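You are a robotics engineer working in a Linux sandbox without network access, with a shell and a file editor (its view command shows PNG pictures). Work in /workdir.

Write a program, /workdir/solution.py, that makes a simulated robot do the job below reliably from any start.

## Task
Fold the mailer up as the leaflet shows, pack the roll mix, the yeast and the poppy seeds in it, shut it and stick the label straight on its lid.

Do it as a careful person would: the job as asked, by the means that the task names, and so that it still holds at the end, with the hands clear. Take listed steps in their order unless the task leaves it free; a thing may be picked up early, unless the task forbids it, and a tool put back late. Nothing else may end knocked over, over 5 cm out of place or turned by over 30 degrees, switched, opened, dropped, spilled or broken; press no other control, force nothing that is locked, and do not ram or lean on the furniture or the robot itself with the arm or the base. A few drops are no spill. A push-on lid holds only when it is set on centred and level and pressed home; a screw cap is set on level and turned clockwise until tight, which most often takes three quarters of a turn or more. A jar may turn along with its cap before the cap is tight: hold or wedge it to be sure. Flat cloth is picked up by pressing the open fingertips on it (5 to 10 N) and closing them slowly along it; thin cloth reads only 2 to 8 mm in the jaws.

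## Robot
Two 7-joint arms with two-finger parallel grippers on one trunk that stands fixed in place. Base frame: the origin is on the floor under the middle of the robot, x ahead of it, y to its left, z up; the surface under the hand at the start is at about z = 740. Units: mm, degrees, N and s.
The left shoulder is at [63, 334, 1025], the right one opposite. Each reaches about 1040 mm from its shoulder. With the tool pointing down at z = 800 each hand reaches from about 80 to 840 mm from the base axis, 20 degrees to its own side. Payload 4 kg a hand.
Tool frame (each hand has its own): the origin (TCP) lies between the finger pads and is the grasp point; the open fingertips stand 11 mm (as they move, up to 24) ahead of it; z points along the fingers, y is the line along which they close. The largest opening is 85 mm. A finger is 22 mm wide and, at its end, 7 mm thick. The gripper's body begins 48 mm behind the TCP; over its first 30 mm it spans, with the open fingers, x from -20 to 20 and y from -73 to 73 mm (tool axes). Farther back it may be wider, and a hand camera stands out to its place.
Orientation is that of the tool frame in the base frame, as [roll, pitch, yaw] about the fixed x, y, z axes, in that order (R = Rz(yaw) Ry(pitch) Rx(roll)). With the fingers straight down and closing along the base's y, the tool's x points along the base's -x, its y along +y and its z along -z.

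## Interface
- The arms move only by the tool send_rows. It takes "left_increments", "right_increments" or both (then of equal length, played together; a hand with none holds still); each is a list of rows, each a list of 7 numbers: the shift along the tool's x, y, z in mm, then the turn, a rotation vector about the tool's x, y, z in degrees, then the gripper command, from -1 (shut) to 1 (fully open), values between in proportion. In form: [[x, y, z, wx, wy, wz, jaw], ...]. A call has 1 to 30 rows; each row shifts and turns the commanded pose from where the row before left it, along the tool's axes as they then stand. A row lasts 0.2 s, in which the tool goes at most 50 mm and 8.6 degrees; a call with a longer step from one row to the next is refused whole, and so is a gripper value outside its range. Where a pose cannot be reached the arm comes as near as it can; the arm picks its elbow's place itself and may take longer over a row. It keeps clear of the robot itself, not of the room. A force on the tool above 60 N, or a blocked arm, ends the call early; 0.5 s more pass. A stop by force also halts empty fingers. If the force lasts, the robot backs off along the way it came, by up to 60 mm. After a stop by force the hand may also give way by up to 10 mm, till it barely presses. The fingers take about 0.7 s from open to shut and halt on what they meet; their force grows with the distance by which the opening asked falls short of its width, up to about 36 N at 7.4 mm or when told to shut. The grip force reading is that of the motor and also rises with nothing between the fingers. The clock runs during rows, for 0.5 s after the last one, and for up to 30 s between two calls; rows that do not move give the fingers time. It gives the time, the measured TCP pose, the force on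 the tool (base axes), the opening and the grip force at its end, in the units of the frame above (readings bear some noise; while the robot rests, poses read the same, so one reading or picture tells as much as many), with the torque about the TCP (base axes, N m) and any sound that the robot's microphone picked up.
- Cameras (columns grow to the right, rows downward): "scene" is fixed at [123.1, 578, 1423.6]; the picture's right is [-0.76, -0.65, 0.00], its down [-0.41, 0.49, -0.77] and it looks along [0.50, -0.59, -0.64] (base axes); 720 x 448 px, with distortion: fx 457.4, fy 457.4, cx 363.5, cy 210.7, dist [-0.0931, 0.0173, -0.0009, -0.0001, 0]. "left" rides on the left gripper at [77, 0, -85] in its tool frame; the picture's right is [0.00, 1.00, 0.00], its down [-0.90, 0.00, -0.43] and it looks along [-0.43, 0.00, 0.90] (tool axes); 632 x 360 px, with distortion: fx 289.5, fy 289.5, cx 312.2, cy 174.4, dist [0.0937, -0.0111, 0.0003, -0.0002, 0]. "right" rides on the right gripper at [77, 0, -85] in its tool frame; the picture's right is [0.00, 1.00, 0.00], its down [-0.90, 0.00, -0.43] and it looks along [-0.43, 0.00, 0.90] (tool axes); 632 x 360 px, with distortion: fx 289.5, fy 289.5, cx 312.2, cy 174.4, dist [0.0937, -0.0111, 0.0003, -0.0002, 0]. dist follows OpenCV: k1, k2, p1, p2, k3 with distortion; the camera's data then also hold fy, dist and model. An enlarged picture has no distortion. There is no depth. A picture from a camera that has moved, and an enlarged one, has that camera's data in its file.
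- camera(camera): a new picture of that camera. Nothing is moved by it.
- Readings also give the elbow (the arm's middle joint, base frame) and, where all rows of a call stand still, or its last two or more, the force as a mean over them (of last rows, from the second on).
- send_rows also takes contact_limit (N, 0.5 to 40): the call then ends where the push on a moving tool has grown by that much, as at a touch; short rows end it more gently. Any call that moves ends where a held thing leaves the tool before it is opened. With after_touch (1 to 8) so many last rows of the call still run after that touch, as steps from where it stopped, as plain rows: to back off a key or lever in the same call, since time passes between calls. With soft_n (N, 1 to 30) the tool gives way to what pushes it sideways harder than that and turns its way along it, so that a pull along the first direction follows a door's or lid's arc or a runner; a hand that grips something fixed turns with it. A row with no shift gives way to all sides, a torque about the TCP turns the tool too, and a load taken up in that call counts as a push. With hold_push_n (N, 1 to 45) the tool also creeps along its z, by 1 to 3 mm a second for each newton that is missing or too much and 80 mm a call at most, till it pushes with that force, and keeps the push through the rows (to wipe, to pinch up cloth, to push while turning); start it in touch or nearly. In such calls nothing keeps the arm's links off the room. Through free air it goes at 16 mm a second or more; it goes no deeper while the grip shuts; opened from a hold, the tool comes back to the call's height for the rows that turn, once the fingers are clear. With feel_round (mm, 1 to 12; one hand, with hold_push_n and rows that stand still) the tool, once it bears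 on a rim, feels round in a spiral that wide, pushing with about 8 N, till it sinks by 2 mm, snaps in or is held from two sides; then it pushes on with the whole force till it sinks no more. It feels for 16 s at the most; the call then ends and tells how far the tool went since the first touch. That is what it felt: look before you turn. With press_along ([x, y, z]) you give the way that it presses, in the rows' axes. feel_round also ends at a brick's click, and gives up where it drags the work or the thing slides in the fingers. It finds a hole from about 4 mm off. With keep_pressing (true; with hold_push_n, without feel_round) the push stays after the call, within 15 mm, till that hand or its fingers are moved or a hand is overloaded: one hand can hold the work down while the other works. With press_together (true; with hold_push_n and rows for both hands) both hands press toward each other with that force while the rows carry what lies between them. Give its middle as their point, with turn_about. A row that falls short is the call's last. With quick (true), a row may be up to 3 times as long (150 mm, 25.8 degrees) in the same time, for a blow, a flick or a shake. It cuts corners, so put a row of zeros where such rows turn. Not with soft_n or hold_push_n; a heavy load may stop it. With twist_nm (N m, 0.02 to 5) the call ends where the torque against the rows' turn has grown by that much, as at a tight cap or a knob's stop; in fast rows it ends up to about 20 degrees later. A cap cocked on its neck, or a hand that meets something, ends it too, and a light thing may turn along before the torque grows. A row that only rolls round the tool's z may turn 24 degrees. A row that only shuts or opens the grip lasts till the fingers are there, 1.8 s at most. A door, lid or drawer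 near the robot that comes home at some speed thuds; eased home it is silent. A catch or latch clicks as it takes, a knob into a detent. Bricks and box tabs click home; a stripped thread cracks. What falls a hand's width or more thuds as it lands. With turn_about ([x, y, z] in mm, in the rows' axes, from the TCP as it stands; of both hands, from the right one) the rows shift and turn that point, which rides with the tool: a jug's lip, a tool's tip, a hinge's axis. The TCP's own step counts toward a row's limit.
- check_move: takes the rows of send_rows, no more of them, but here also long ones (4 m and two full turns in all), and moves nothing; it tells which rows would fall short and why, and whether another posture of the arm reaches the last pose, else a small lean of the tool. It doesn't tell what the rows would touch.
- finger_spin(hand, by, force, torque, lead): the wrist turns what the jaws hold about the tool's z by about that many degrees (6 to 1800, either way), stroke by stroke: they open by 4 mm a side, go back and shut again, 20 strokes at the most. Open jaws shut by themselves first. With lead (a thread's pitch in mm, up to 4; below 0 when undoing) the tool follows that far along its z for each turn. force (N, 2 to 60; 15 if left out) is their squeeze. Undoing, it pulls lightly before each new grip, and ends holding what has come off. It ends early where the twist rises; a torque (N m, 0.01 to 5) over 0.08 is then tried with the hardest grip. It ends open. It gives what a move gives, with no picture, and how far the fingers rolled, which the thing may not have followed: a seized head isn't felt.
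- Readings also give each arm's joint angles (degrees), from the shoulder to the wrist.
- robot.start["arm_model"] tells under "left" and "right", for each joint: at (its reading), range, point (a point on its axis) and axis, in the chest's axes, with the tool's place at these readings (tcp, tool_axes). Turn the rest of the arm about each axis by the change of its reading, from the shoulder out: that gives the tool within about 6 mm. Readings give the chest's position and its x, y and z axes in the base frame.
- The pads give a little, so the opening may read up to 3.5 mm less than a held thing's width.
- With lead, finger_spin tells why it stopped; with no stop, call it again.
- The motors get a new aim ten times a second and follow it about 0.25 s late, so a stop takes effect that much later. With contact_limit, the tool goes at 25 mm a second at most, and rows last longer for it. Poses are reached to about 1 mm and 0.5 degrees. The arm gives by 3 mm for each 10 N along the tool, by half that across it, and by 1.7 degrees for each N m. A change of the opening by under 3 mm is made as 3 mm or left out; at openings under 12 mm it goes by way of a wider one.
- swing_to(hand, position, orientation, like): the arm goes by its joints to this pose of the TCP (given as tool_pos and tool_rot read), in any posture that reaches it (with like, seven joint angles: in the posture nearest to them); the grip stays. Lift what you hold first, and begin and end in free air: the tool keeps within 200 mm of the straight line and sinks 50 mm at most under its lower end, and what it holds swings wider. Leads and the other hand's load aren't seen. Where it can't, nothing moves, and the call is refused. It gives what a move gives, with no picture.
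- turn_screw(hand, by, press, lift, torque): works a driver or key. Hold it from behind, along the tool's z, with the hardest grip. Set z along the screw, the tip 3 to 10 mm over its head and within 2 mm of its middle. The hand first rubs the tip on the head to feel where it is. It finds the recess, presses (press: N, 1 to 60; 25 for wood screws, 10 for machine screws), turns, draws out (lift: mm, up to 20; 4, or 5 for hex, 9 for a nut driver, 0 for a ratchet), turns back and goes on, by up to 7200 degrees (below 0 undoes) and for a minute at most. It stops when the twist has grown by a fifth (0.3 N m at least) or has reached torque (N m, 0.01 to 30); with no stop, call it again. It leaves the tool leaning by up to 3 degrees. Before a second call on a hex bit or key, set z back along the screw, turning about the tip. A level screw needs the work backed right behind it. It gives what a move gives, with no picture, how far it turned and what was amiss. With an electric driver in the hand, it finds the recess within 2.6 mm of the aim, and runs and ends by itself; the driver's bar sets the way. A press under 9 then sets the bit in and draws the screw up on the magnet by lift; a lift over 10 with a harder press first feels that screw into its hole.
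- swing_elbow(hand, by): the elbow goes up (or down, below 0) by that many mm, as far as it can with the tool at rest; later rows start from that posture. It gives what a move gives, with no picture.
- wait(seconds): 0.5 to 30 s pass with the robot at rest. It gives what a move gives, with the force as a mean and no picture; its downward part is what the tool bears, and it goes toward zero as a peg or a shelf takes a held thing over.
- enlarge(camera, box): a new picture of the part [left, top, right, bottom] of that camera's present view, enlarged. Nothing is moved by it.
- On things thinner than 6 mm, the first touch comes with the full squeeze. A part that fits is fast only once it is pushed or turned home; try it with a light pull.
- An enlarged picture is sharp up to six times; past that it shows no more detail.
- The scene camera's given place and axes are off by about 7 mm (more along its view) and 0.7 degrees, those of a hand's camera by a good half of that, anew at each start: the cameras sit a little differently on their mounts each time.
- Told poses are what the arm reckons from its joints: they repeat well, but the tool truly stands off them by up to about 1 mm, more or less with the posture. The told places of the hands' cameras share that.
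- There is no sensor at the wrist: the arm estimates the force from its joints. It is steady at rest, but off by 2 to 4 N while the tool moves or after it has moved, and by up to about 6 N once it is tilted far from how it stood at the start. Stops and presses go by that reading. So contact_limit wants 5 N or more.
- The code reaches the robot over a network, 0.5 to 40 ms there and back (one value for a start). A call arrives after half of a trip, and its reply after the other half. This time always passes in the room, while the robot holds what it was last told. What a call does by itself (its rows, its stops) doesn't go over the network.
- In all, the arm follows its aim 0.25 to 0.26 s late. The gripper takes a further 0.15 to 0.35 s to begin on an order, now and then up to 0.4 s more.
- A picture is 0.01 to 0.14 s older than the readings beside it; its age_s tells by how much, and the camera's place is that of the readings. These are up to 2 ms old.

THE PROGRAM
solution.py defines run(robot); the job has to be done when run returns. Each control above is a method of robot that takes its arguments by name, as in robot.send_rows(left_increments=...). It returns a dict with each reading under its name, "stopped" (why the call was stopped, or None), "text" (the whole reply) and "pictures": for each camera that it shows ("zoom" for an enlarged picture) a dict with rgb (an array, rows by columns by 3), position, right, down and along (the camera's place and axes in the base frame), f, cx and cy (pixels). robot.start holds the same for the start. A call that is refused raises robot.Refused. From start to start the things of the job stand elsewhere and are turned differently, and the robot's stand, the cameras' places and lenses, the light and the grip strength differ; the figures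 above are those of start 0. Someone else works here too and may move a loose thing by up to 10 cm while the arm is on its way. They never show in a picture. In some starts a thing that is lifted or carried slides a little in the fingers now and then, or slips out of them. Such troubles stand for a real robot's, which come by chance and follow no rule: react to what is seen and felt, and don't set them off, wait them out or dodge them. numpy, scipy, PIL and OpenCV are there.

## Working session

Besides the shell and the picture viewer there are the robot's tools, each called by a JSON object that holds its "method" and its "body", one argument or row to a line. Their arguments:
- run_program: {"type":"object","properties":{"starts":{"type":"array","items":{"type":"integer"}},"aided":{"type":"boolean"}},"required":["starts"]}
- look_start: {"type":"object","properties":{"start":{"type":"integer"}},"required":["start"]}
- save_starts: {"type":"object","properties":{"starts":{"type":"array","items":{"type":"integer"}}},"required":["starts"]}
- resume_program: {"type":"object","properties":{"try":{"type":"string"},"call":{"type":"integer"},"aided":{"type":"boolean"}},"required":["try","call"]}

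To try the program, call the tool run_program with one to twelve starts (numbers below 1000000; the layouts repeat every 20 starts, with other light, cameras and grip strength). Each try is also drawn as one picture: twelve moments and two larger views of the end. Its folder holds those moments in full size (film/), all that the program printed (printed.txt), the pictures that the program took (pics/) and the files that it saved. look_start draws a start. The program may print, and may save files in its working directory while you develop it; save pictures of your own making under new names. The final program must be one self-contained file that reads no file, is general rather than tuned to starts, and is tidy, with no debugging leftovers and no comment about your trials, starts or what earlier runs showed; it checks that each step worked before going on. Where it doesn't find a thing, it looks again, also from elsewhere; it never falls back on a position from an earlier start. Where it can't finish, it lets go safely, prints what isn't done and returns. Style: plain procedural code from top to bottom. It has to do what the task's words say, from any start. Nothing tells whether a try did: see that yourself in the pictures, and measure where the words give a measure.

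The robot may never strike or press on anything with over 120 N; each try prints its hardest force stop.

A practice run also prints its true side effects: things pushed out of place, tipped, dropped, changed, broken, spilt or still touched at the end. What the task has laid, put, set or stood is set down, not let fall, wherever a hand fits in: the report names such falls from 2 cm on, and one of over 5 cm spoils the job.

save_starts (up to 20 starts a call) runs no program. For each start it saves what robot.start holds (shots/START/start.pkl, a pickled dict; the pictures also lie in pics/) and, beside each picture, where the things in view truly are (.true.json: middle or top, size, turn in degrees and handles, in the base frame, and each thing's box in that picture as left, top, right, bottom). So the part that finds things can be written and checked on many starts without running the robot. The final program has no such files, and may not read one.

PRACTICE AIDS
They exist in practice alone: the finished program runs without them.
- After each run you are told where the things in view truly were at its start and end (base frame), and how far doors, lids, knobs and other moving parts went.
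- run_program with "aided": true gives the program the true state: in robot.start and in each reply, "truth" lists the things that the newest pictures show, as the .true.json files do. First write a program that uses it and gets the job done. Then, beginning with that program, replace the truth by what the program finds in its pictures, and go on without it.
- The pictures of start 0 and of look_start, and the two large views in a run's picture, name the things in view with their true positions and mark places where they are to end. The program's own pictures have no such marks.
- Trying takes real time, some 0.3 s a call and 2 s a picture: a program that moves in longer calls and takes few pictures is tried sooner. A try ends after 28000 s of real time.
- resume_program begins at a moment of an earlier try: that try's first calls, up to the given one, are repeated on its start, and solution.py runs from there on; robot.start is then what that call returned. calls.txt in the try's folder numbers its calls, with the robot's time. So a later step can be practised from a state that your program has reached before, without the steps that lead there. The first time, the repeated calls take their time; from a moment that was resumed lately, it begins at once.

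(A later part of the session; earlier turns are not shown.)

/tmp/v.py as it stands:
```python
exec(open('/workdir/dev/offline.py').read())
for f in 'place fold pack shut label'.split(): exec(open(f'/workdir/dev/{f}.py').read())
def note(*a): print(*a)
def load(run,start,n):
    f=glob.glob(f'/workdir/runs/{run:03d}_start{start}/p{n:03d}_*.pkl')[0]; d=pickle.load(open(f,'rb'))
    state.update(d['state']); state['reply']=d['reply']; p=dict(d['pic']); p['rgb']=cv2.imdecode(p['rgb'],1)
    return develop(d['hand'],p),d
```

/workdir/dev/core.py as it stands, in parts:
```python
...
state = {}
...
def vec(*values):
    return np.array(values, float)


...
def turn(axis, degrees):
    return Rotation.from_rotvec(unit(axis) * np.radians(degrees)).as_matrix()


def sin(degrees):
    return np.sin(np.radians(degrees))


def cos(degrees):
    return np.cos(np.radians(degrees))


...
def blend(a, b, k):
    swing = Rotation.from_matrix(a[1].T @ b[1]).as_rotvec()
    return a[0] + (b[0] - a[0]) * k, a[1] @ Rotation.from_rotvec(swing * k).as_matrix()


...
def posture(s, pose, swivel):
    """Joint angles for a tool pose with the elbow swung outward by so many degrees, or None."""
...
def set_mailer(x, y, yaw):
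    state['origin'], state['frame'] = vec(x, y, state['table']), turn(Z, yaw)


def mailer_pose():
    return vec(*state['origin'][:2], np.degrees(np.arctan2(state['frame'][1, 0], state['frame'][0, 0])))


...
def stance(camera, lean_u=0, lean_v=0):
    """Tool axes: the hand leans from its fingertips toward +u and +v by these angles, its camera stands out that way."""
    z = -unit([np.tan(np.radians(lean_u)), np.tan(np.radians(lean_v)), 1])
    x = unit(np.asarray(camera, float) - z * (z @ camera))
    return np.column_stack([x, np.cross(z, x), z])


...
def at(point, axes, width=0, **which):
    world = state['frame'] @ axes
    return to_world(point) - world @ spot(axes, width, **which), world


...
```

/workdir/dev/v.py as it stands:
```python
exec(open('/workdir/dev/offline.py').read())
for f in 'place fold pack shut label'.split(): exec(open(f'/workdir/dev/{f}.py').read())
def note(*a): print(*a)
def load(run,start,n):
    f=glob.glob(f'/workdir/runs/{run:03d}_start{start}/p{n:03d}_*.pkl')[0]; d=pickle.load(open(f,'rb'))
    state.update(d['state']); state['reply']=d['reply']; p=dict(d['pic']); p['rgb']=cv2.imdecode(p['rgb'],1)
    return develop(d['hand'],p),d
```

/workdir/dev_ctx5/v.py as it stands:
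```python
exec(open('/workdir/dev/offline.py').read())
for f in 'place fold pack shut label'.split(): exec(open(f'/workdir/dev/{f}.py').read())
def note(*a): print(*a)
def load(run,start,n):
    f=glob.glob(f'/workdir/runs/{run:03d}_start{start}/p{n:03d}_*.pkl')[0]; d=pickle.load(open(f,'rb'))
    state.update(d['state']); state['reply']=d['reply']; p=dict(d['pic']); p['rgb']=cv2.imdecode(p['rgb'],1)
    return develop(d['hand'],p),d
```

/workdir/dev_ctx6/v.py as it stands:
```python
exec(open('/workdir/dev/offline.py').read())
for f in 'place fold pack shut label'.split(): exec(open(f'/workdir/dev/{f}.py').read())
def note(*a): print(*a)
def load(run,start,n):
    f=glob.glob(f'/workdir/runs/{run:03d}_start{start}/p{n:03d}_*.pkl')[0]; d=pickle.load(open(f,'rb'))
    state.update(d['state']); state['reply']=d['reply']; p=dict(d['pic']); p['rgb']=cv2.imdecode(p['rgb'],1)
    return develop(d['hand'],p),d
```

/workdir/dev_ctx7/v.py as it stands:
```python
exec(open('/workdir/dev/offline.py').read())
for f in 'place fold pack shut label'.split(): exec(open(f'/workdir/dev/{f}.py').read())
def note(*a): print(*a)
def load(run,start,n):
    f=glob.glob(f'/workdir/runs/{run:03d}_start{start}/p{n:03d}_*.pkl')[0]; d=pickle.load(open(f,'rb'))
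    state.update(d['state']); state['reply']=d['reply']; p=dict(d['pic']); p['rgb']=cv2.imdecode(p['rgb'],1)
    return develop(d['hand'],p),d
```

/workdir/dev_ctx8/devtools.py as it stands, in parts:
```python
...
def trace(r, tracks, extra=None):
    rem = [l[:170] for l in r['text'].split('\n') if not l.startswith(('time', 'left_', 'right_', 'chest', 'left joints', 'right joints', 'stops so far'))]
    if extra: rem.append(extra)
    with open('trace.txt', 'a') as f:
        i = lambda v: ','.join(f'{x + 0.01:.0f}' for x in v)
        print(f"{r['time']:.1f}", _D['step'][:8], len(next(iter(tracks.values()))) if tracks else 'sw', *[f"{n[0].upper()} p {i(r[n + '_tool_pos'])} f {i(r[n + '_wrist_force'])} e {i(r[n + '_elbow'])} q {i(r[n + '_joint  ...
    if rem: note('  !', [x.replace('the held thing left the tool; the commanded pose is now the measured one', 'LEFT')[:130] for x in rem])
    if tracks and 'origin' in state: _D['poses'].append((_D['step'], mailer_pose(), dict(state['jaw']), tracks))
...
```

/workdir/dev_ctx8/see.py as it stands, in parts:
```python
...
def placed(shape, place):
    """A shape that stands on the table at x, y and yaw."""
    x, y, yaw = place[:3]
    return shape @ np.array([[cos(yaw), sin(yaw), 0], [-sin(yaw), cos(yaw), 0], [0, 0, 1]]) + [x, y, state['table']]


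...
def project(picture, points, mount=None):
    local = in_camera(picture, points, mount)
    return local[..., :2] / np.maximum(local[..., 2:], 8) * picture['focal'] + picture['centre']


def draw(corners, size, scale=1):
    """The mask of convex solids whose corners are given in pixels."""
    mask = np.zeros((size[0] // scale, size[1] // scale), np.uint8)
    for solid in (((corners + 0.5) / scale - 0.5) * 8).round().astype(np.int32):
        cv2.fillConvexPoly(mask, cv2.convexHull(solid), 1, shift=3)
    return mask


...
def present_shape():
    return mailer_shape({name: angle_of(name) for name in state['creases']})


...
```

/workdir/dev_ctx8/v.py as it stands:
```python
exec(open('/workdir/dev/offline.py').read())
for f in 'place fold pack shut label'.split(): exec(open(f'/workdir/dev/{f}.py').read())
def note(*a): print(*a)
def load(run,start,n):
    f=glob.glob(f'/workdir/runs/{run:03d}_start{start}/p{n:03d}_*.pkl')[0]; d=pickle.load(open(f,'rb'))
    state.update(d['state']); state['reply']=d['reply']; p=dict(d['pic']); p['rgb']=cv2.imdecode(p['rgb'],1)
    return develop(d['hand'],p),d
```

View /tmp/a.png

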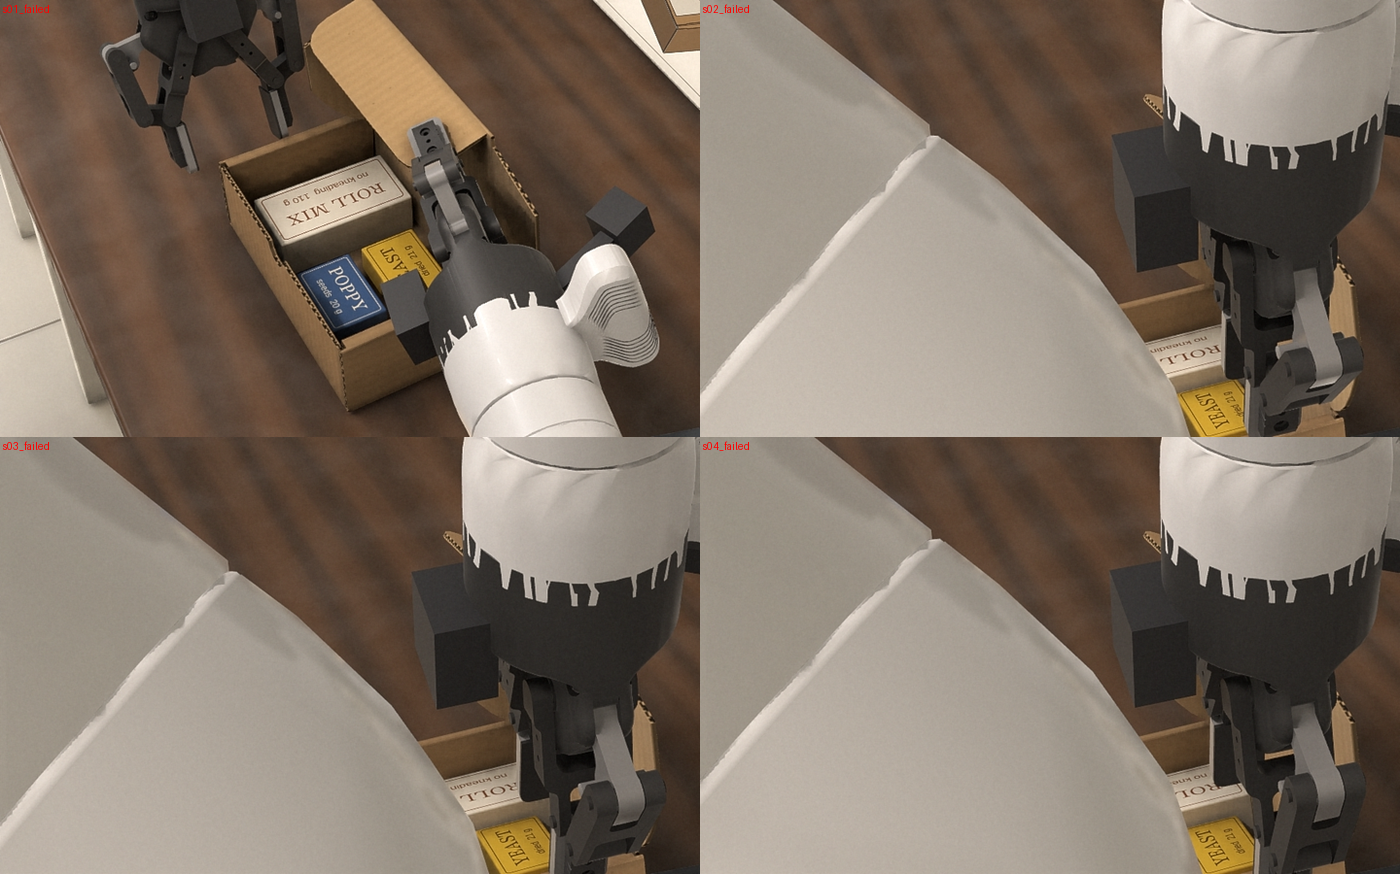

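```bash
cd /workdir; for s in 206 214; do echo $s; grep 14fold runs/064_start$s/trace.txt | grep -B4 -A1 -m1 STOP| cut -d'|' -f1 ; done; for s in 125 202 135 117 200 211; do echo $s $(grep -m1 "tuck over" runs/064_start$s/log.txt | cut -c1-110); grep 14fold runs/064_start$s/trace.txt | grep -E "fold_t 30 " | cut -d'|' -f1; done; for s in 125 202 135 117 200 211; do echo $s;  sed -n '/== 15/,/== 17/p' runs/064_start$s/log.txt | grep -E "look|in-48|w50|home|FAIL" | cut -c1-130; done
```

```text
206
878.5 14fold_t 6 R p 404,-81,866 f -1,-2,-2 e 306,-406,1358 q -15,38,-56,115,26,33,-140 
879.2 14fold_t 1 R p 404,-81,870 f -1,-2,1 e 303,-408,1360 q -16,38,-56,115,25,34,-140 
214
1012.2 14fold_t 6 R p 410,-116,865 f 1,3,-0 e 297,-432,1357 q -22,39,-57,116,24,34,-132 
1012.9 14fold_t 1 R p 411,-115,870 f 0,3,-0 e 294,-433,1359 q -22,38,-57,116,24,35,-132 
125 921 tuck over R 52,53,162 f -3,9,0 L -105,-17,56 f -2,-1,-30 | L=-6 TF=120 | 0,0,2 0 0
920.6 14fold_t 30 R p 463,-51,900 f -9,-2,-0 e 294,-650,883 q -52,111,-71,124,103,-8,-54 
202 1022 tuck over R 52,53,162 f 0,3,-1 L -105,-19,57 f 0,2,-29 | L=-6 TF=120 | 1,-1,1 0 0
1022.1 14fold_t 30 R p 466,-98,900 f -3,0,1 e 215,-639,785 q -61,126,-88,119,53,26,-3 
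135 968 tuck over R 51,51,163 f 2,5,-0 L -105,-18,56 f 1,2,-28 | L=-3 TF=116 | -1,-0,1 0 0
968.0 14fold_t 30 R p 508,-54,901 f -5,2,0 e 269,-607,786 q -51,126,-92,114,63,20,-13 
117 983 tuck over R 52,52,163 f -2,-0,-3 L -106,-19,56 f 1,2,-27 | L=-5 TF=120 | 1,0,1 0 0
982.9 14fold_t 30 R p 561,-60,900 f 0,-2,3 e 288,-587,781 q -46,126,-99,105,56,27,-5 
200 1014 tuck over R 53,53,163 f -5,4,-4 L -105,-18,57 f -1,1,-28 | L=-5 TF=120 | -1,-1,1 0 0
1014.2 14fold_t 30 R p 567,-44,901 f -4,-5,4 e 305,-572,783 q -42,126,-102,101,52,30,-2 
211 1024 tuck over R 52,52,162 f 1,1,-1 L -106,-19,57 f 0,2,-28 | L=-6 TF=120 | -0,-0,1 0 0
1023.6 14fold_t 30 R p 517,25,900 f -0,1,2 e 387,-577,931 q -36,104,-71,112,91,-18,-50 
125
940 look p57 m=0.97 at [420.  27. -94.] err [0.1 0.3 0.7] F=91~1/90 B=91~2/89 T=53~8/67!
967 look p58 m=0.99 at [420.  28. -93.] err [ 0.3 -0.6 -0.3] F=92~1/90 B=90~1/90 T=53~8/67! RW=92~19/95
981 look p59 m=0.99 at [420.  28. -94.] err [ 0.5 -1.3  0.5] F=92~1/90 B=90~1/90 T=53~8/67!
992 in-48 R -0,-15,78 f -4,3,-5 L -106,-17,56 f -1,0,-29 | BW=90 L=54 TF=106 | -1,-1,1 -1 0
998 w50 R 0,-23,73 f -1,-1,-4 L -105,-18,55 f -2,1,-34 | L=68 TF=119 | -0,-1,1 -1 0
1002 home R -0,-50,50 f -2,2,-4 L -105,-18,55 f -2,0,-33 | L=91 TF=89 | -0,-1,1 -1 0
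1018 look p60 m=0.98 at [420.  27. -94.] err [-0.2 -0.7  0.7] F=89~1/89 B=91~1/91 T=90~10/89 L=83~4/91
202
1042 look p64 m=0.89 at [417. -24. -90.] err [1.2 0.4 0.4] F=90~1/90 B=90~1/89 T=89~8/67!
1070 look p65 m=0.96 at [418. -24. -90.] err [0.5 0.2 0.5] F=91~1/90 B=91~1/90 T=89~8/67! RW=91~19/97
1081 look p66 m=0.91 at [418. -24. -90.] err [0.4 0.2 0.4] F=92~1/90 B=90~1/90 T=87~8/67!
1094 in-48 R 1,-13,79 f -2,2,-6 L -105,-19,56 f 1,1,-28 | BW=90 L=52 TF=104 | 0,-0,1 0 0
1100 w50 R -0,-22,74 f -1,-4,-2 L -106,-20,53 f 1,3,-25 | L=69 TF=122 | 0,-1,1 0 0
1106 home R -0,-50,50 f -1,0,-4 L -107,-18,53 f 6,-1,-31 | L=91 TF=89 | 1,-1,1 0 0
1123 look p67 m=0.99 at [417. -25. -90.] err [-0.5 -1.3  0.5] F=91~1/89 B=92~1/91 T=75~5/89! L=89~3/91
135
988 look p67 m=0.99 at [465.  23. -92.] err [ 1.3 -0.9  0.4] F=92~1/90 B=91~1/89 T=48~8/66!
1016 look p68 m=0.99 at [465.  23. -92.] err [ 1.3 -0.8  0.5] F=92~1/90 B=91~1/90 T=48~8/66! L=-3~3/-1 RW=94~19/98
1029 look p69 m=0.96 at [465.  23. -92.] err [ 1.2 -0.2  0.3] F=92~1/90 B=90~1/90 T=48~8/66!
1043 in-48 R 1,-12,79 f -0,1,-6 L -105,-19,56 f 1,1,-27 | BW=90 L=51 TF=108 | -0,-1,1 0 0
1047 w50 R 1,-15,76 f -1,-7,-4 L -105,-19,56 f 2,2,-27 | BW=91 L=54 TF=116 | -0,-2,1 -1 0
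1052 home R 0,-49,51 f 0,1,-3 L -107,-21,41 f 1,1,-1 | LWT=86 L=91 TF=89 | 6,-9,1 -3 0
1068 look p70 m=0.97 at [457.  16. -94.] err [-1.4 -0.5  0. ] F=92~1/89 B=90~1/91 T=89~9/88 L=84~1/91
117
1004 look p60 m=0.94 at [518.  16. -92.] err [ 0.   0.7 -0.1] F=91~2/90 B=90~2/89 T=54~8/66!
1031 look p61 m=0.97 at [518.  16. -92.] err [-0.1  0.1 -0.3] F=91~1/90 B=90~1/90 T=54~8/66! RW=95~19/92
1044 look p62 m=0.96 at [518.  16. -92.] err [-0.4 -0.  -0.3] F=92~1/90 B=90~1/90 T=54~8/66!
1057 in-48 R -0,-14,80 f -4,-0,-6 L -107,-19,56 f 0,2,-27 | BW=90 L=54 TF=108 | -0,0,1 0 0
1064 w50 R 0,-20,74 f -2,-7,-2 L -106,-19,56 f 0,3,-34 | L=68 TF=121 | -0,1,1 0 0
1068 home R -1,-51,51 f -1,-3,-2 L -106,-20,56 f 1,5,-33 | L=90 TF=90 | 1,1,1 0 0
1085 look p63 m=0.99 at [519.  15. -92.] err [-0.6  0.1 -0.2] F=92~1/89 B=91~1/91 T=89~8/90 L=84~2/90
200
1038 look p68 m=0.92 at [518.  33. -89.] err [ 2.  -0.7 -0.4] F=90~2/90 B=89~2/89 T=54~8/66!
1066 look p69 m=0.94 at [518.  33. -89.] err [ 1.7 -0.8 -0.3] F=90~1/90 B=89~1/90 T=54~8/66! RW=94~19/95
1080 look p70 m=0.98 at [518.  33. -89.] err [ 0.6 -2.6 -0.2] F=91~1/90 B=89~1/90 T=58~8/66!
1095 in-48 R -0,-15,76 f -1,0,-5 L -107,-17,57 f 0,2,-31 | BW=90 L=55 TF=106 | -2,0,1 0 0
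1101 w50 R -0,-22,74 f -1,-2,-3 L -106,-19,56 f 0,3,-34 | LOW=90 L=66 TF=119 | -1,-2,1 -1 0
1104 home R -0,-50,50 f 1,-1,-3 L -106,-19,56 f 0,3,-34 | L=91 TF=89 | -1,-2,1 -1 0
1122 look p71 m=0.99 at [518.  31. -90.] err [-0.7 -2.4  0.3] F=89~1/89 B=91~1/91 T=90~10/88 L=88~10/91
211
1046 look p67 m=0.96 at [472. 102. -92.] err [ 0.3 -0.3  0.4] F=91~1/90 B=90~2/89 T=53~8/66!
1073 look p68 m=0.97 at [472. 102. -92.] err [ 0.9 -0.2  0.3] F=91~1/90 B=90~1/90 T=53~8/66! RW=92~19/95
1084 look p69 m=0.96 at [472. 102. -92.] err [ 1.1 -0.2  0.3] F=91~1/90 B=90~1/90 T=53~8/66!
1097 in-48 R 0,-16,78 f 1,1,-5 L -106,-19,57 f 1,1,-27 | L=61 TF=113 | -0,-1,1 0 0
1100 w50 R 0,-21,74 f 2,-4,-2 L -106,-19,57 f 1,1,-28 | L=68 TF=122 | -0,-1,1 0 0
1105 home R 0,-50,50 f 3,1,-2 L -106,-20,56 f -0,1,-32 | L=91 TF=89 | -0,-1,1 0 0
1125 look p70 m=0.99 at [472. 102. -92.] err [-0.2 -0.7  0.3] F=89~1/89 B=91~1/91 T=90~10/89 L=88~10/91
```

```bash
cd /workdir; for s in 206 202; do echo $s; grep 14fold runs/064_start$s/trace.txt | cut -d'|' -f1 | sed -n '17,40p' | awk '$8!=p{print} {p=$8}' | head -24; done; cat > dev/elbow.py <<'E'
import sys,glob,re,collections
for run in sys.argv[1:]:
  for d in sorted(glob.glob(f'/workdir/runs/{int(run):03d}_start*')):
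    low={}
    for l in open(d+'/trace.txt'):
        st=l.split()[1]
        for h,e in zip('RL',re.findall(r' e (-?\d+),(-?\d+),(-?\d+)',l)):
            e=list(map(int,e))
            if e[2]<1000 and e[2]<low.get((st,h),[0,0,9999])[2]: low[st,h]=e
    print(d[-12:],*[f"{k[0][:2]}{k[1]}{v}" for k,v in low.items()])
E
python3 dev/elbow.py 63 64
```

```text
206
904.0 14fold_t 5 R p 425,-121,1005 f -2,-2,1 e 253,-371,1397 q -9,29,-60,92,25,74,-143 
908.0 14fold_t 12 R p 483,-122,948 f -2,-4,3 e 303,-671,1067 q -53,85,-82,106,8,38,-92 
909.4 14fold_t 4 R p 481,-44,949 f 2,-4,1 e 356,-625,1073 q -43,84,-81,109,8,27,-94 
911.8 14fold_t 6 R p 481,-45,948 f 1,-4,1 e 356,-626,1073 q -43,84,-81,109,8,27,-94 
916.5 14fold_t 16 R p 471,-49,905 f -1,-5,2 e 271,-623,808 q -52,122,-88,119,62,18,-17 
918.9 14fold_t 6 R p 471,-49,905 f -1,-4,3 e 270,-622,807 q -52,122,-88,119,62,18,-17 
922.2 14fold_t 14 R p 400,-302,1030 f 0,2,-0 e 177,-522,1381 q -55,33,-93,102,34,82,-57 
924.4 14fold_t 6 R p 400,-301,1030 f 0,1,0 e 178,-522,1381 q -55,33,-93,102,34,82,-57 
927.0 14fold_t 10 R p 400,-301,1030 f 1,-0,-1 e 178,-522,1381 q -55,33,-93,102,34,82,-57 
931.9 14fold_t sw R p 400,-301,1030 f 1,-1,-1 e 178,-522,1381 q -55,33,-93,102,34,82,-57 
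934.2 14fold_t 5 R p 400,-302,1030 f 1,-0,-2 e 178,-522,1381 q -55,33,-93,102,34,82,-57 
937.4 14fold_t 3 R p 400,-302,1030 f 1,-0,-3 e 178,-522,1381 q -55,33,-93,102,34,82,-57 
940.7 14fold_t 4 R p 400,-302,1030 f 0,-0,-3 e 178,-522,1381 q -55,33,-93,102,34,82,-57 
948.1 14fold_t 6 R p 400,-302,1030 f 0,-1,-3 e 178,-522,1381 q -55,33,-93,102,34,82,-57 
950.0 14fold_t 6 R p 400,-301,1030 f -0,0,-3 e 178,-522,1381 q -55,33,-93,102,34,82,-57 
202
1003.4 14fold_t 5 R p 418,-173,1006 f 1,-1,-1 e 218,-397,1409 q -20,25,-62,97,23,72,-137 
1005.1 14fold_t 2 R p 418,-173,1005 f -1,-2,1 e 219,-397,1409 q -20,25,-62,97,23,72,-137 
1008.1 14fold_t 12 R p 477,-176,948 f -0,-1,2 e 262,-695,1084 q -60,83,-79,106,3,44,-87 
1009.4 14fold_t 4 R p 477,-98,949 f -1,-2,-1 e 315,-659,1086 q -51,83,-79,110,3,32,-89 
1011.8 14fold_t 6 R p 478,-98,949 f 0,-2,1 e 315,-659,1086 q -51,83,-79,110,3,32,-89 
1015.5 14fold_t 16 R p 466,-98,900 f -4,1,3 e 216,-641,788 q -61,125,-88,119,53,25,-3 
1022.1 14fold_t 30 R p 466,-98,900 f -3,0,1 e 215,-639,785 q -61,126,-88,119,53,26,-3 
1025.0 14fold_t 11 R p 464,-98,931 f -0,1,2 e 279,-688,992 q -57,95,-80,124,20,11,-38 
1027.2 14fold_t 6 R p 465,-98,930 f 0,-2,-2 e 280,-687,992 q -57,95,-80,123,20,11,-38 
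1028.7 14fold_t 5 R p 465,-196,931 f 0,0,2 e 189,-728,977 q -71,97,-83,118,19,31,-37 
1031.4 14fold_t 11 R p 418,-173,1005 f -1,-1,-0 e 240,-418,1395 q -23,29,-70,97,29,75,-69 
1032.3 14fold_t 2 R p 418,-172,1005 f -0,-1,-0 e 240,-418,1395 q -23,29,-70,97,29,75,-69 
063_start113 15R[374, -571, 881]
063_start117 15R[316, -610, 842]
063_start119 15R[261, -654, 847] 18R[346, -638, 999]
063_start121 15R[344, -626, 932]
063_start123 15R[312, -616, 845]
063_start125 15R[313, -653, 929]
063_start129 15R[299, -650, 894]
063_start135
064_start117 14R[288, -587, 781]
064_start125 14R[294, -650, 883]
064_start135 14R[269, -607, 786]
064_start200 14R[305, -572, 782]
064_start202 14R[215, -639, 785]
064_start206 14R[270, -622, 807]
064_start211 14R[387, -577, 931]
064_start214 14R[250, -639, 811]
```

```bash
cd /workdir; cat > dev/drift.py <<'E'
exec(open('/workdir/dev/v.py').read())
np.set_printoptions(suppress=True,precision=0,linewidth=200)
def fk(s,q):
    a=np.array(q)*[s,1,-s,1,-s,1,-s]; F=np.eye(3); p=vec(60,-330*s,1025); ax=[];pt=[];el=None
    sg=[s,1,-s,1,-s,1,-s]
    for i,L in enumerate((420.8,314.3,309.5)):
        ax.append(F[:,2]*sg[2*i]);pt.append(p); F=F@turn(Z,a[2*i]); ax.append(F[:,1]);pt.append(p); F=F@turn(Y,a[2*i+1]); p=p+L*F[:,2]
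        if i==0: el=p
    ax.append(F[:,2]*sg[6]);pt.append(p); F=F@turn(Z,a[6]+180)
    J=np.array([np.r_[np.cross(x,p-o)/1000,x] for x,o in zip(ax,pt)]).T
    return p,F,el,J
def follow(s,q,poses):
    q=np.array(q,float); a=fk(s,q)[:2]
    for b in poses:
        for k in np.linspace(0,1,11)[1:]:
            t=blend(a,b,k)
            for _ in range(3):
                p,F,el,J=fk(s,q); e=np.r_[(t[0]-p)/1000,Rotation.from_matrix(t[1]@F.T).as_rotvec()]
                q+=np.degrees(np.linalg.pinv(J)@e)
        a=b
    return q,fk(s,q)[2]
if __name__=='__main__':
  state.update(table=740.)
  def pinch(angle,u=52):
    lid=-min(angle/8,10); tuck=angle+lid
    return at([u,59-114.7*sin(lid)-28*sin(tuck),59.7+114.7*cos(lid)+28*cos(tuck)],turn(X,tuck)@stance(X,76,0))
  set_mailer(417,-24,-90); print(fk(1,[-51,83,-79,110,3,32,-89])[::2], follow(1,[-51,83,-79,110,3,32,-89],[pinch(a) for a in range(0,123,6)]))
  set_mailer(419,28,-94); print(follow(1,[-43,84,-81,109,8,27,-94],[pinch(a) for a in range(0,123,6)]))
  for m in ((410,-50,-87),(420,30,-87),(420,60,-93),(470,100,-90),(520,30,-90),(520,140,-90),(520,-50,-90)):
    set_mailer(*m)
    for sw in (20,40):
        q=posture(1,pinch(0,130),sw); q1,e1=follow(1,q,[pinch(0)]); q2,e2=follow(1,q1,[pinch(a) for a in range(0,123,6)])
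        print(m,sw,q,fk(1,q)[2],'->',q2,e2)
E
python3 dev/drift.py
```

```text
(array([481., -94., 933.]), array([ 323., -655., 1076.])) (array([-64., 125., -90., 121.,  57.,  27., -11.]), array([ 212., -638.,  781.]))
(array([-55., 114., -76., 127.,  87.,  -2., -40.]), array([ 281., -646.,  857.]))
(410, -50, -87) 20 [-38.  52. -26. 103. -51.  74. -35.] [ 321. -534. 1284.] -> [-51.  84. -49. 118. -60.  44.  98.] [ 321. -657. 1071.]
(410, -50, -87) 40 [-51.  60. -48. 103. -36.  62. -49.] [ 290. -612. 1236.] -> [-64. 106. -74. 118.  -3.  24.  44.] [ 240. -691.  906.]
(420, 30, -87) 20 [-29.  51. -26. 106. -60.  67. -33.] [ 348. -487. 1288.] -> [-31.  77. -38. 118. -85.  56. 116.] [ 410. -543. 1120.]
(420, 30, -87) 40 [-42.  59. -48. 106. -45.  53. -46.] [ 331. -570. 1240.] -> [-52. 110. -77. 118.  -8.  12.  51.] [ 306. -641.  884.]
(420, 60, -93) 20 [-28.  49. -27. 116. -71.  61. -24.] [ 338. -480. 1303.] -> [ -16.   72.  -23.  125. -103.   76.  129.] [ 445. -439. 1156.]
(420, 60, -93) 40 [-42.  57. -50. 116. -58.  43. -35.] [ 324. -568. 1251.] -> [ -31.   82.  -44.  125. -100.   52.  134.] [ 417. -545. 1085.]
(470, 100, -90) 20 [-19.  52. -26. 102. -69.  62. -34.] [ 374. -440. 1283.] -> [ -13.   72.  -28.  112. -102.   69.  116.] [ 450. -418. 1156.]
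(470, 100, -90) 40 [-32.  60. -48. 102. -54.  47. -44.] [ 370. -523. 1235.] -> [-40. 113. -83. 112. -14.   4.  57.] [ 359. -577.  862.]
(520, 30, -90) 20 [-24.  56. -24.  90. -60.  70. -43.] [ 378. -475. 1259.] -> [-31.  79. -44. 104. -79.  52. 101.] [ 414. -544. 1105.]
(520, 30, -90) 40 [-36.  63. -46.  90. -43.  58. -54.] [ 365. -549. 1216.] -> [-46. 107. -81. 104.  -9.  19.  48.] [ 341. -617.  899.]
(520, 140, -90) 20 [-13.  56. -25.  91. -70.  62. -41.] [ 398. -406. 1263.] -> [  -8.   73.  -30.  102. -103.   65.  109.] [ 458. -386. 1149.]
(520, 140, -90) 40 [-24.  63. -46.  91. -53.  48. -50.] [ 401. -483. 1219.] -> [-31. 112. -86. 102. -12.   7.  53.] [ 395. -533.  870.]
(520, -50, -90) 20 [-32.  58. -24.  85. -53.  77. -45.] [ 362. -518. 1250.] -> [-44.  83. -50. 102. -60.  49.  87.] [ 358. -622. 1078.]
(520, -50, -90) 40 [-43.  64. -46.  85. -37.  67. -56.] [ 339. -586. 1208.] -> [-55. 105. -78. 102.  -8.  30.  45.] [ 295. -663.  919.]
```

```bash
cd /workdir; sed -n '/== 17/,$p' runs/064_start200/log.txt | cut -c1-170; grep -h "BAD" runs/064_*/log.txt | cut -c1-150 | head -40
```

```text
1122 == 17make_room_for_label
1126 find p72 label [ 694.4 -221.7 -124. ] s=0.95 m=1.00 d=0.3 err [-0.6 -1.7] 0 z75 tilt 0
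1140 look p73 m=0.94 at [518.  31. -90.] err [ 0.1 -0.2  0.3] F=90~1/89 B=90~1/91
1151 look p74 m=0.96 at [516. 181. -90.] err [ 0.4 -0.4  0.5] F=90~1/? B=91~1/91
1172 look p75 m=1.00 at [516. 181. -90.] err [-0.5  1.8  0.3] F=90~1/89 B=91~0/91
1183 look p76 m=1.00 at [559. 182. -90.] err [0.1 1.2 0.3] F=90~1/89 B=91~0/91
1183 == 18lay_label
1195 look p77 BAD m=0.96 at [559. 182. -90.] err [-0.1  1.   0.6] F=91~2/89 B=90~2/91
1197 look p78 BAD m=0.00 at [559. 182. -90.] err [0.1 1.2 0.3] F=90~4/89 B=91~3/91
1201 look p79 m=1.00 at [559. 182. -90.] err [0.6 1.  0.8] F=91~1/89 B=91~3/91
1205 find p80 label [556. 284. -80.] s=0.13 m=0.00 d=8.0 err [-139.  504.] 44 z75 tilt 0
1212 find p81 label [ 695.3 -221.6 -124. ] s=0.96 m=0.99 d=0.3 err [ 0.3 -1.6] 0 z75 tilt 0
1212 heading 75 11.0
1233 lifted label true [690.0, -219.0, 886.0] -120.0 in mailer [403.7 125.1 146. ] -31 tilt 27
1245 hanging [-2.9 -1.1  1.2 -0.  -0.3  0.5] m=0.93
1245 hang label true [564.0, 167.0, 853.0] -85.0 in mailer [ 16.1   4.2 113. ] 4 tilt 28
1248 hanging [-0.1 -0.1 -0.2 -0.  -0.6  0.7] m=0.94
1248 hang label true [566.0, 164.0, 853.0] -86.0 in mailer [ 19.1   6.2 113. ] 3 tilt 28
1253 laid label true [563.0, 160.0, 810.0] -90.0 in mailer [23.1  3.1 70. ] -1 tilt 11
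1288 find p84 label [563.5 158.8 -89.2] s=0.93 m=1.00 d=0.4 err [0.5 0.8] -0 z59 tilt 2
1288 == 19press_label
1291 find p85 label [563.8 158.9 -89.1] s=0.93 m=1.00 d=0.4 err [0.8 0.9] -0 z59 tilt 2
1295   ! ["stopped in row 7 (left hand): the force on the tool changed by as much as was asked; the commanded pose now lies on the row's line"]
1300   ! ["stopped in row 8 (left hand): the force on the tool changed by as much as was asked; the commanded pose now lies on the row's line"]
1305   ! ["stopped in row 7 (left hand): the force on the tool changed by as much as was asked; the commanded pose now lies on the row's line"]
1310   ! ["stopped in row 8 (left hand): the force on the tool changed by as much as was asked; the commanded pose now lies on the row's line"]
1315   ! ["stopped in row 8 (left hand): the force on the tool changed by as much as was asked; the commanded pose now lies on the row's line"]
1320   ! ["stopped in row 7 (left hand): the force on the tool changed by as much as was asked; the commanded pose now lies on the row's line"]
1325   ! ["stopped in row 7 (left hand): the force on the tool changed by as much as was asked; the commanded pose now lies on the row's line"]
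1329   ! ["stopped in row 8 (left hand): the force on the tool changed by as much as was asked; the commanded pose now lies on the row's line"]
1334   ! ["stopped in row 7 (left hand): the force on the tool changed by as much as was asked; the commanded pose now lies on the row's line"]
1341 look p86 BAD m=1.00 at [559. 182. -90.] err [-0.4  0.5  0.9] F=91~2/89 B=90~2/91
1343 look p87 BAD m=0.00 at [559. 182. -90.] err [0.6 1.  0.8] F=91~4/89 B=91~3/91
1346 look p88 BAD m=0.91 at [559. 182. -90.] err [2.1 1.6 0.4] F=90~3/89 B=87~2/91
1346 FAILED ['File "solution.py", line 1764, in run', 'File "solution.py", line 1712, in press_label', 'File "solution.py", line 777, in view', "raise Failed('the mailer 
1346 failed R 328,-164,266 f 0,-0,1 L -170,70,305 f -2,-2,-1 | LOW=90 L=92 RIW=94 RWT=85 TF=88 | 1,-1,1 -1 0
1360 find p89 label [563.5 158.6 -89. ] s=0.93 m=1.00 d=0.3 err [0.5 0.6] -0 z59 tilt 2
1364   ! ["stopped in row 8 (left hand): the force on the tool changed by as much as was asked; the commanded pose now lies on the row's line"]
1369   ! ["stopped in row 8 (left hand): the force on the tool changed by as much as was asked; the commanded pose now lies on the row's line"]
1374   ! ["stopped in row 7 (left hand): the force on the tool changed by as much as was asked; the commanded pose now lies on the row's line"]
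1379   ! ["stopped in row 8 (left hand): the force on the tool changed by as much as was asked; the commanded pose now lies on the row's line"]
1384   ! ["stopped in row 8 (left hand): the force on the tool changed by as much as was asked; the commanded pose now lies on the row's line"]
1389   ! ["stopped in row 7 (left hand): the force on the tool changed by as much as was asked; the commanded pose now lies on the row's line"]
1394   ! ["stopped in row 7 (left hand): the force on the tool changed by as much as was asked; the commanded pose now lies on the row's line"]
1399   ! ["stopped in row 8 (left hand): the force on the tool changed by as much as was asked; the commanded pose now lies on the row's line"]
1404   ! ["stopped in row 7 (left hand): the force on the tool changed by as much as was asked; the commanded pose now lies on the row's line"]
1410 look p90 BAD m=1.00 at [559. 182. -90.] err [-0.4  0.5  0.8] F=92~2/89 B=90~2/91
1412 look p91 BAD m=1.00 at [559. 182. -90.] err [0.2 1.  0.8] F=91~4/89 B=91~3/91
1415 look p92 m=0.98 at [559. 182. -90.] err [1.6 1.3 0.8] F=90~1/89 B=91~3/91
1418 find p93 label [563.9 158.3 -89.2] s=0.92 m=1.00 d=0.4 err [0.9 0.3] -0 z59 tilt 2
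1418 label [25.   2.9 -0. ]
1418 end label true [563.0, 158.0, 799.0] -89.0 in mailer [25.3  2.  59. ] 0 tilt 2
1418 end R 328,-166,266 f 1,-0,-0 L 1,-0,266 f -2,-2,-4 |  | 1,-2,1 -1 0
661 look p30 BAD m=0.90 at [518.  17. -92.] err [ 3.7  1.2 -1.9] F=89~4/89 B=89~1/89
706 look p35 BAD m=0.86 at [518.  17. -92.] err [ 2.8  0.9 -0.9] F=90~4/89 B=89~1/89
1156 look p69 BAD m=0.99 at [561.  96. -92.] err [-0.1  1.5 -0.3] F=90~3/90 B=92~2/91
1158 look p70 BAD m=0.00 at [561.  96. -92.] err [ 39.9 -17.4  29.4] F=90~4/90 B=91~3/?
1090 look p66 BAD m=1.00 at [559.  93. -94.] err [-0.7  0.4  0.3] F=91~3/90 B=91~2/90
1092 look p67 BAD m=1.00 at [559.  93. -94.] err [-0.6  1.7  0.1] F=90~4/90 B=91~3/?
1232 look p74 BAD m=0.99 at [559.  93. -94.] err [-1.9  0.5  0.3] F=91~2/90 B=90~2/91
1234 look p75 BAD m=1.00 at [559.  93. -94.] err [-1.2  1.2  0.2] F=92~4/90 B=92~3/?
672 look p37 BAD m=0.38 at [464.  23. -92.] err [19.8 -1.5 32.9] F=89~4/89 B=89~4/89
704 look p42 BAD m=0.89 at [464.  23. -92.] err [ 2.5 -1.3 -0.7] F=90~4/89 B=90~1/89
679 look p33 BAD m=0.44 at [518.  33. -89.] err [37.4 11.7 36.2] F=89~4/89 B=89~4/89
739 look p41 BAD m=0.83 at [518.  33. -89.] err [ 5.7  0.8 -2.3] F=90~4/89 B=89~1/89
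1195 look p77 BAD m=0.96 at [559. 182. -90.] err [-0.1  1.   0.6] F=91~2/89 B=90~2/91
1197 look p78 BAD m=0.00 at [559. 182. -90.] err [0.1 1.2 0.3] F=90~4/89 B=91~3/91
1341 look p86 BAD m=1.00 at [559. 182. -90.] err [-0.4  0.5  0.9] F=91~2/89 B=90~2/91
1343 look p87 BAD m=0.00 at [559. 182. -90.] err [0.6 1.  0.8] F=91~4/89 B=91~3/91
1346 look p88 BAD m=0.91 at [559. 182. -90.] err [2.1 1.6 0.4] F=90~3/89 B=87~2/91
1410 look p90 BAD m=1.00 at [559. 182. -90.] err [-0.4  0.5  0.8] F=92~2/89 B=90~2/91
1412 look p91 BAD m=1.00 at [559. 182. -90.] err [0.2 1.  0.8] F=91~4/89 B=91~3/91
1195 look p73 BAD m=1.00 at [559.  72. -90.] err [-0.5  1.7  0.4] F=90~2/90 B=91~2/90
1340 look p81 BAD m=1.00 at [559.  72. -90.] err [-0.4  1.4  0.8] F=90~2/90 B=92~2/91
616 look p29 BAD m=0.93 at [420.  28. -88.] err [ 0.7  0.1 -0.5] F=89~4/89 B=90~1/89
648 look p34 BAD m=0.97 at [420.  28. -88.] err [ 2.   0.5 -1.2] F=91~4/89 B=90~1/89
936 look p61 BAD m=0.35 at [ 440. -172. -101.] err [122.3  37.6   7.7] F=91~4/89 B=90~3/90 T=30~12/57!
938 look p62 BAD m=0.07 at [ 440. -172. -101.] err [104.7  61.1  42.4] F=94~4/89 B=90~3/90 T=30~12/57!
942 look p63 BAD m=0.23 at [ 440. -172. -101.] err [-2.7 34.5 48.3] F=92~4/89 B=96~3/90 T=30~12/57!
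958 look p64 BAD m=0.28 at [ 440. -172. -101.] err [122.2  42.1   7.5] F=94~4/89 B=90~3/90 T=30~12/57!
960 look p65 BAD m=0.08 at [ 440. -172. -101.] err [97.2 59.9 43.1] F=96~4/89 B=90~3/90 T=30~12/57!
964 look p66 BAD m=0.22 at [ 440. -172. -101.] err [-9.4 39.6 49.2] F=92~4/89 B=95~2/90 T=30~12/57!
980 look p67 BAD m=0.32 at [ 440. -172. -101.] err [122.3  42.1   7.5] F=92~4/89 B=90~3/90 T=30~12/57!
982 look p68 BAD m=0.06 at [ 440. -172. -101.] err [104.6  61.   42.4] F=94~4/89 B=90~3/90 T=30~12/57!
985 look p69 BAD m=0.16 at [ 440. -172. -101.] err [-10.5  44.3  49.3] F=92~4/89 B=95~3/90 T=30~12/57!
745 look p42 BAD m=0.94 at [471. 102. -92.] err [ 2.7  0.  -0.5] F=89~4/89 B=90~1/89
1198 look p76 BAD m=1.00 at [558. 193. -92.] err [-1.4  1.7  0.8] F=91~3/89 B=91~2/91
1200 look p77 BAD m=1.00 at [558. 193. -92.] err [0.1 2.6 1. ] F=89~4/89 B=91~3/?
1341 look p84 BAD m=0.97 at [559. 194. -92.] err [-1.7  1.2  0.7] F=91~2/89 B=90~2/91
1344 look p85 BAD m=0.00 at [559. 194. -92.] err [2.6 0.9 2.2] F=89~4/89 B=91~3/91
738 look p49 BAD m=0.89 at [422.  -4. -87.] err [ 3.9 -0.2 -1.1] F=89~4/89 B=89~1/89
780 look p54 BAD m=0.94 at [422.  -4. -87.] err [ 3.4 -1.5 -0.8] F=91~4/? B=89~1/?
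1071 look p78 BAD m=0.12 at [ 439. -277. -104.] err [146.4 118.9 -11.6] F=92~4/90 B=89~3/90 T=30~12/59!
```

```bash
cd /workdir; cat > /tmp/t1.py <<'E'
exec(open('/workdir/dev/v.py').read())
from PIL import Image
ims=[]
for st,n in ((200,77),(200,78),(200,79),(200,86),(200,87),(200,88),(200,33),(135,37)):
    p,d=load(64,st,n)
    im=p['rgb'].astype(np.uint8).copy()
    m=draw(project(p,placed(present_shape(),mailer_pose())),p['seen'].shape)
    im[cv2.morphologyEx(m,cv2.MORPH_GRADIENT,np.ones((2,2)))>0]=(0,255,0)
    im[p['seen']==0]//=2
    cv2.putText(im,f'{st} {n}',(30,30),0,0.7,(255,0,0),2)
    ims.append(im)
Image.fromarray(np.vstack([np.hstack(ims[i:i+2]) for i in range(0,8,2)])).save('/tmp/a.png')
E
python3 /tmp/t1.py
```

```text
(no output)
```

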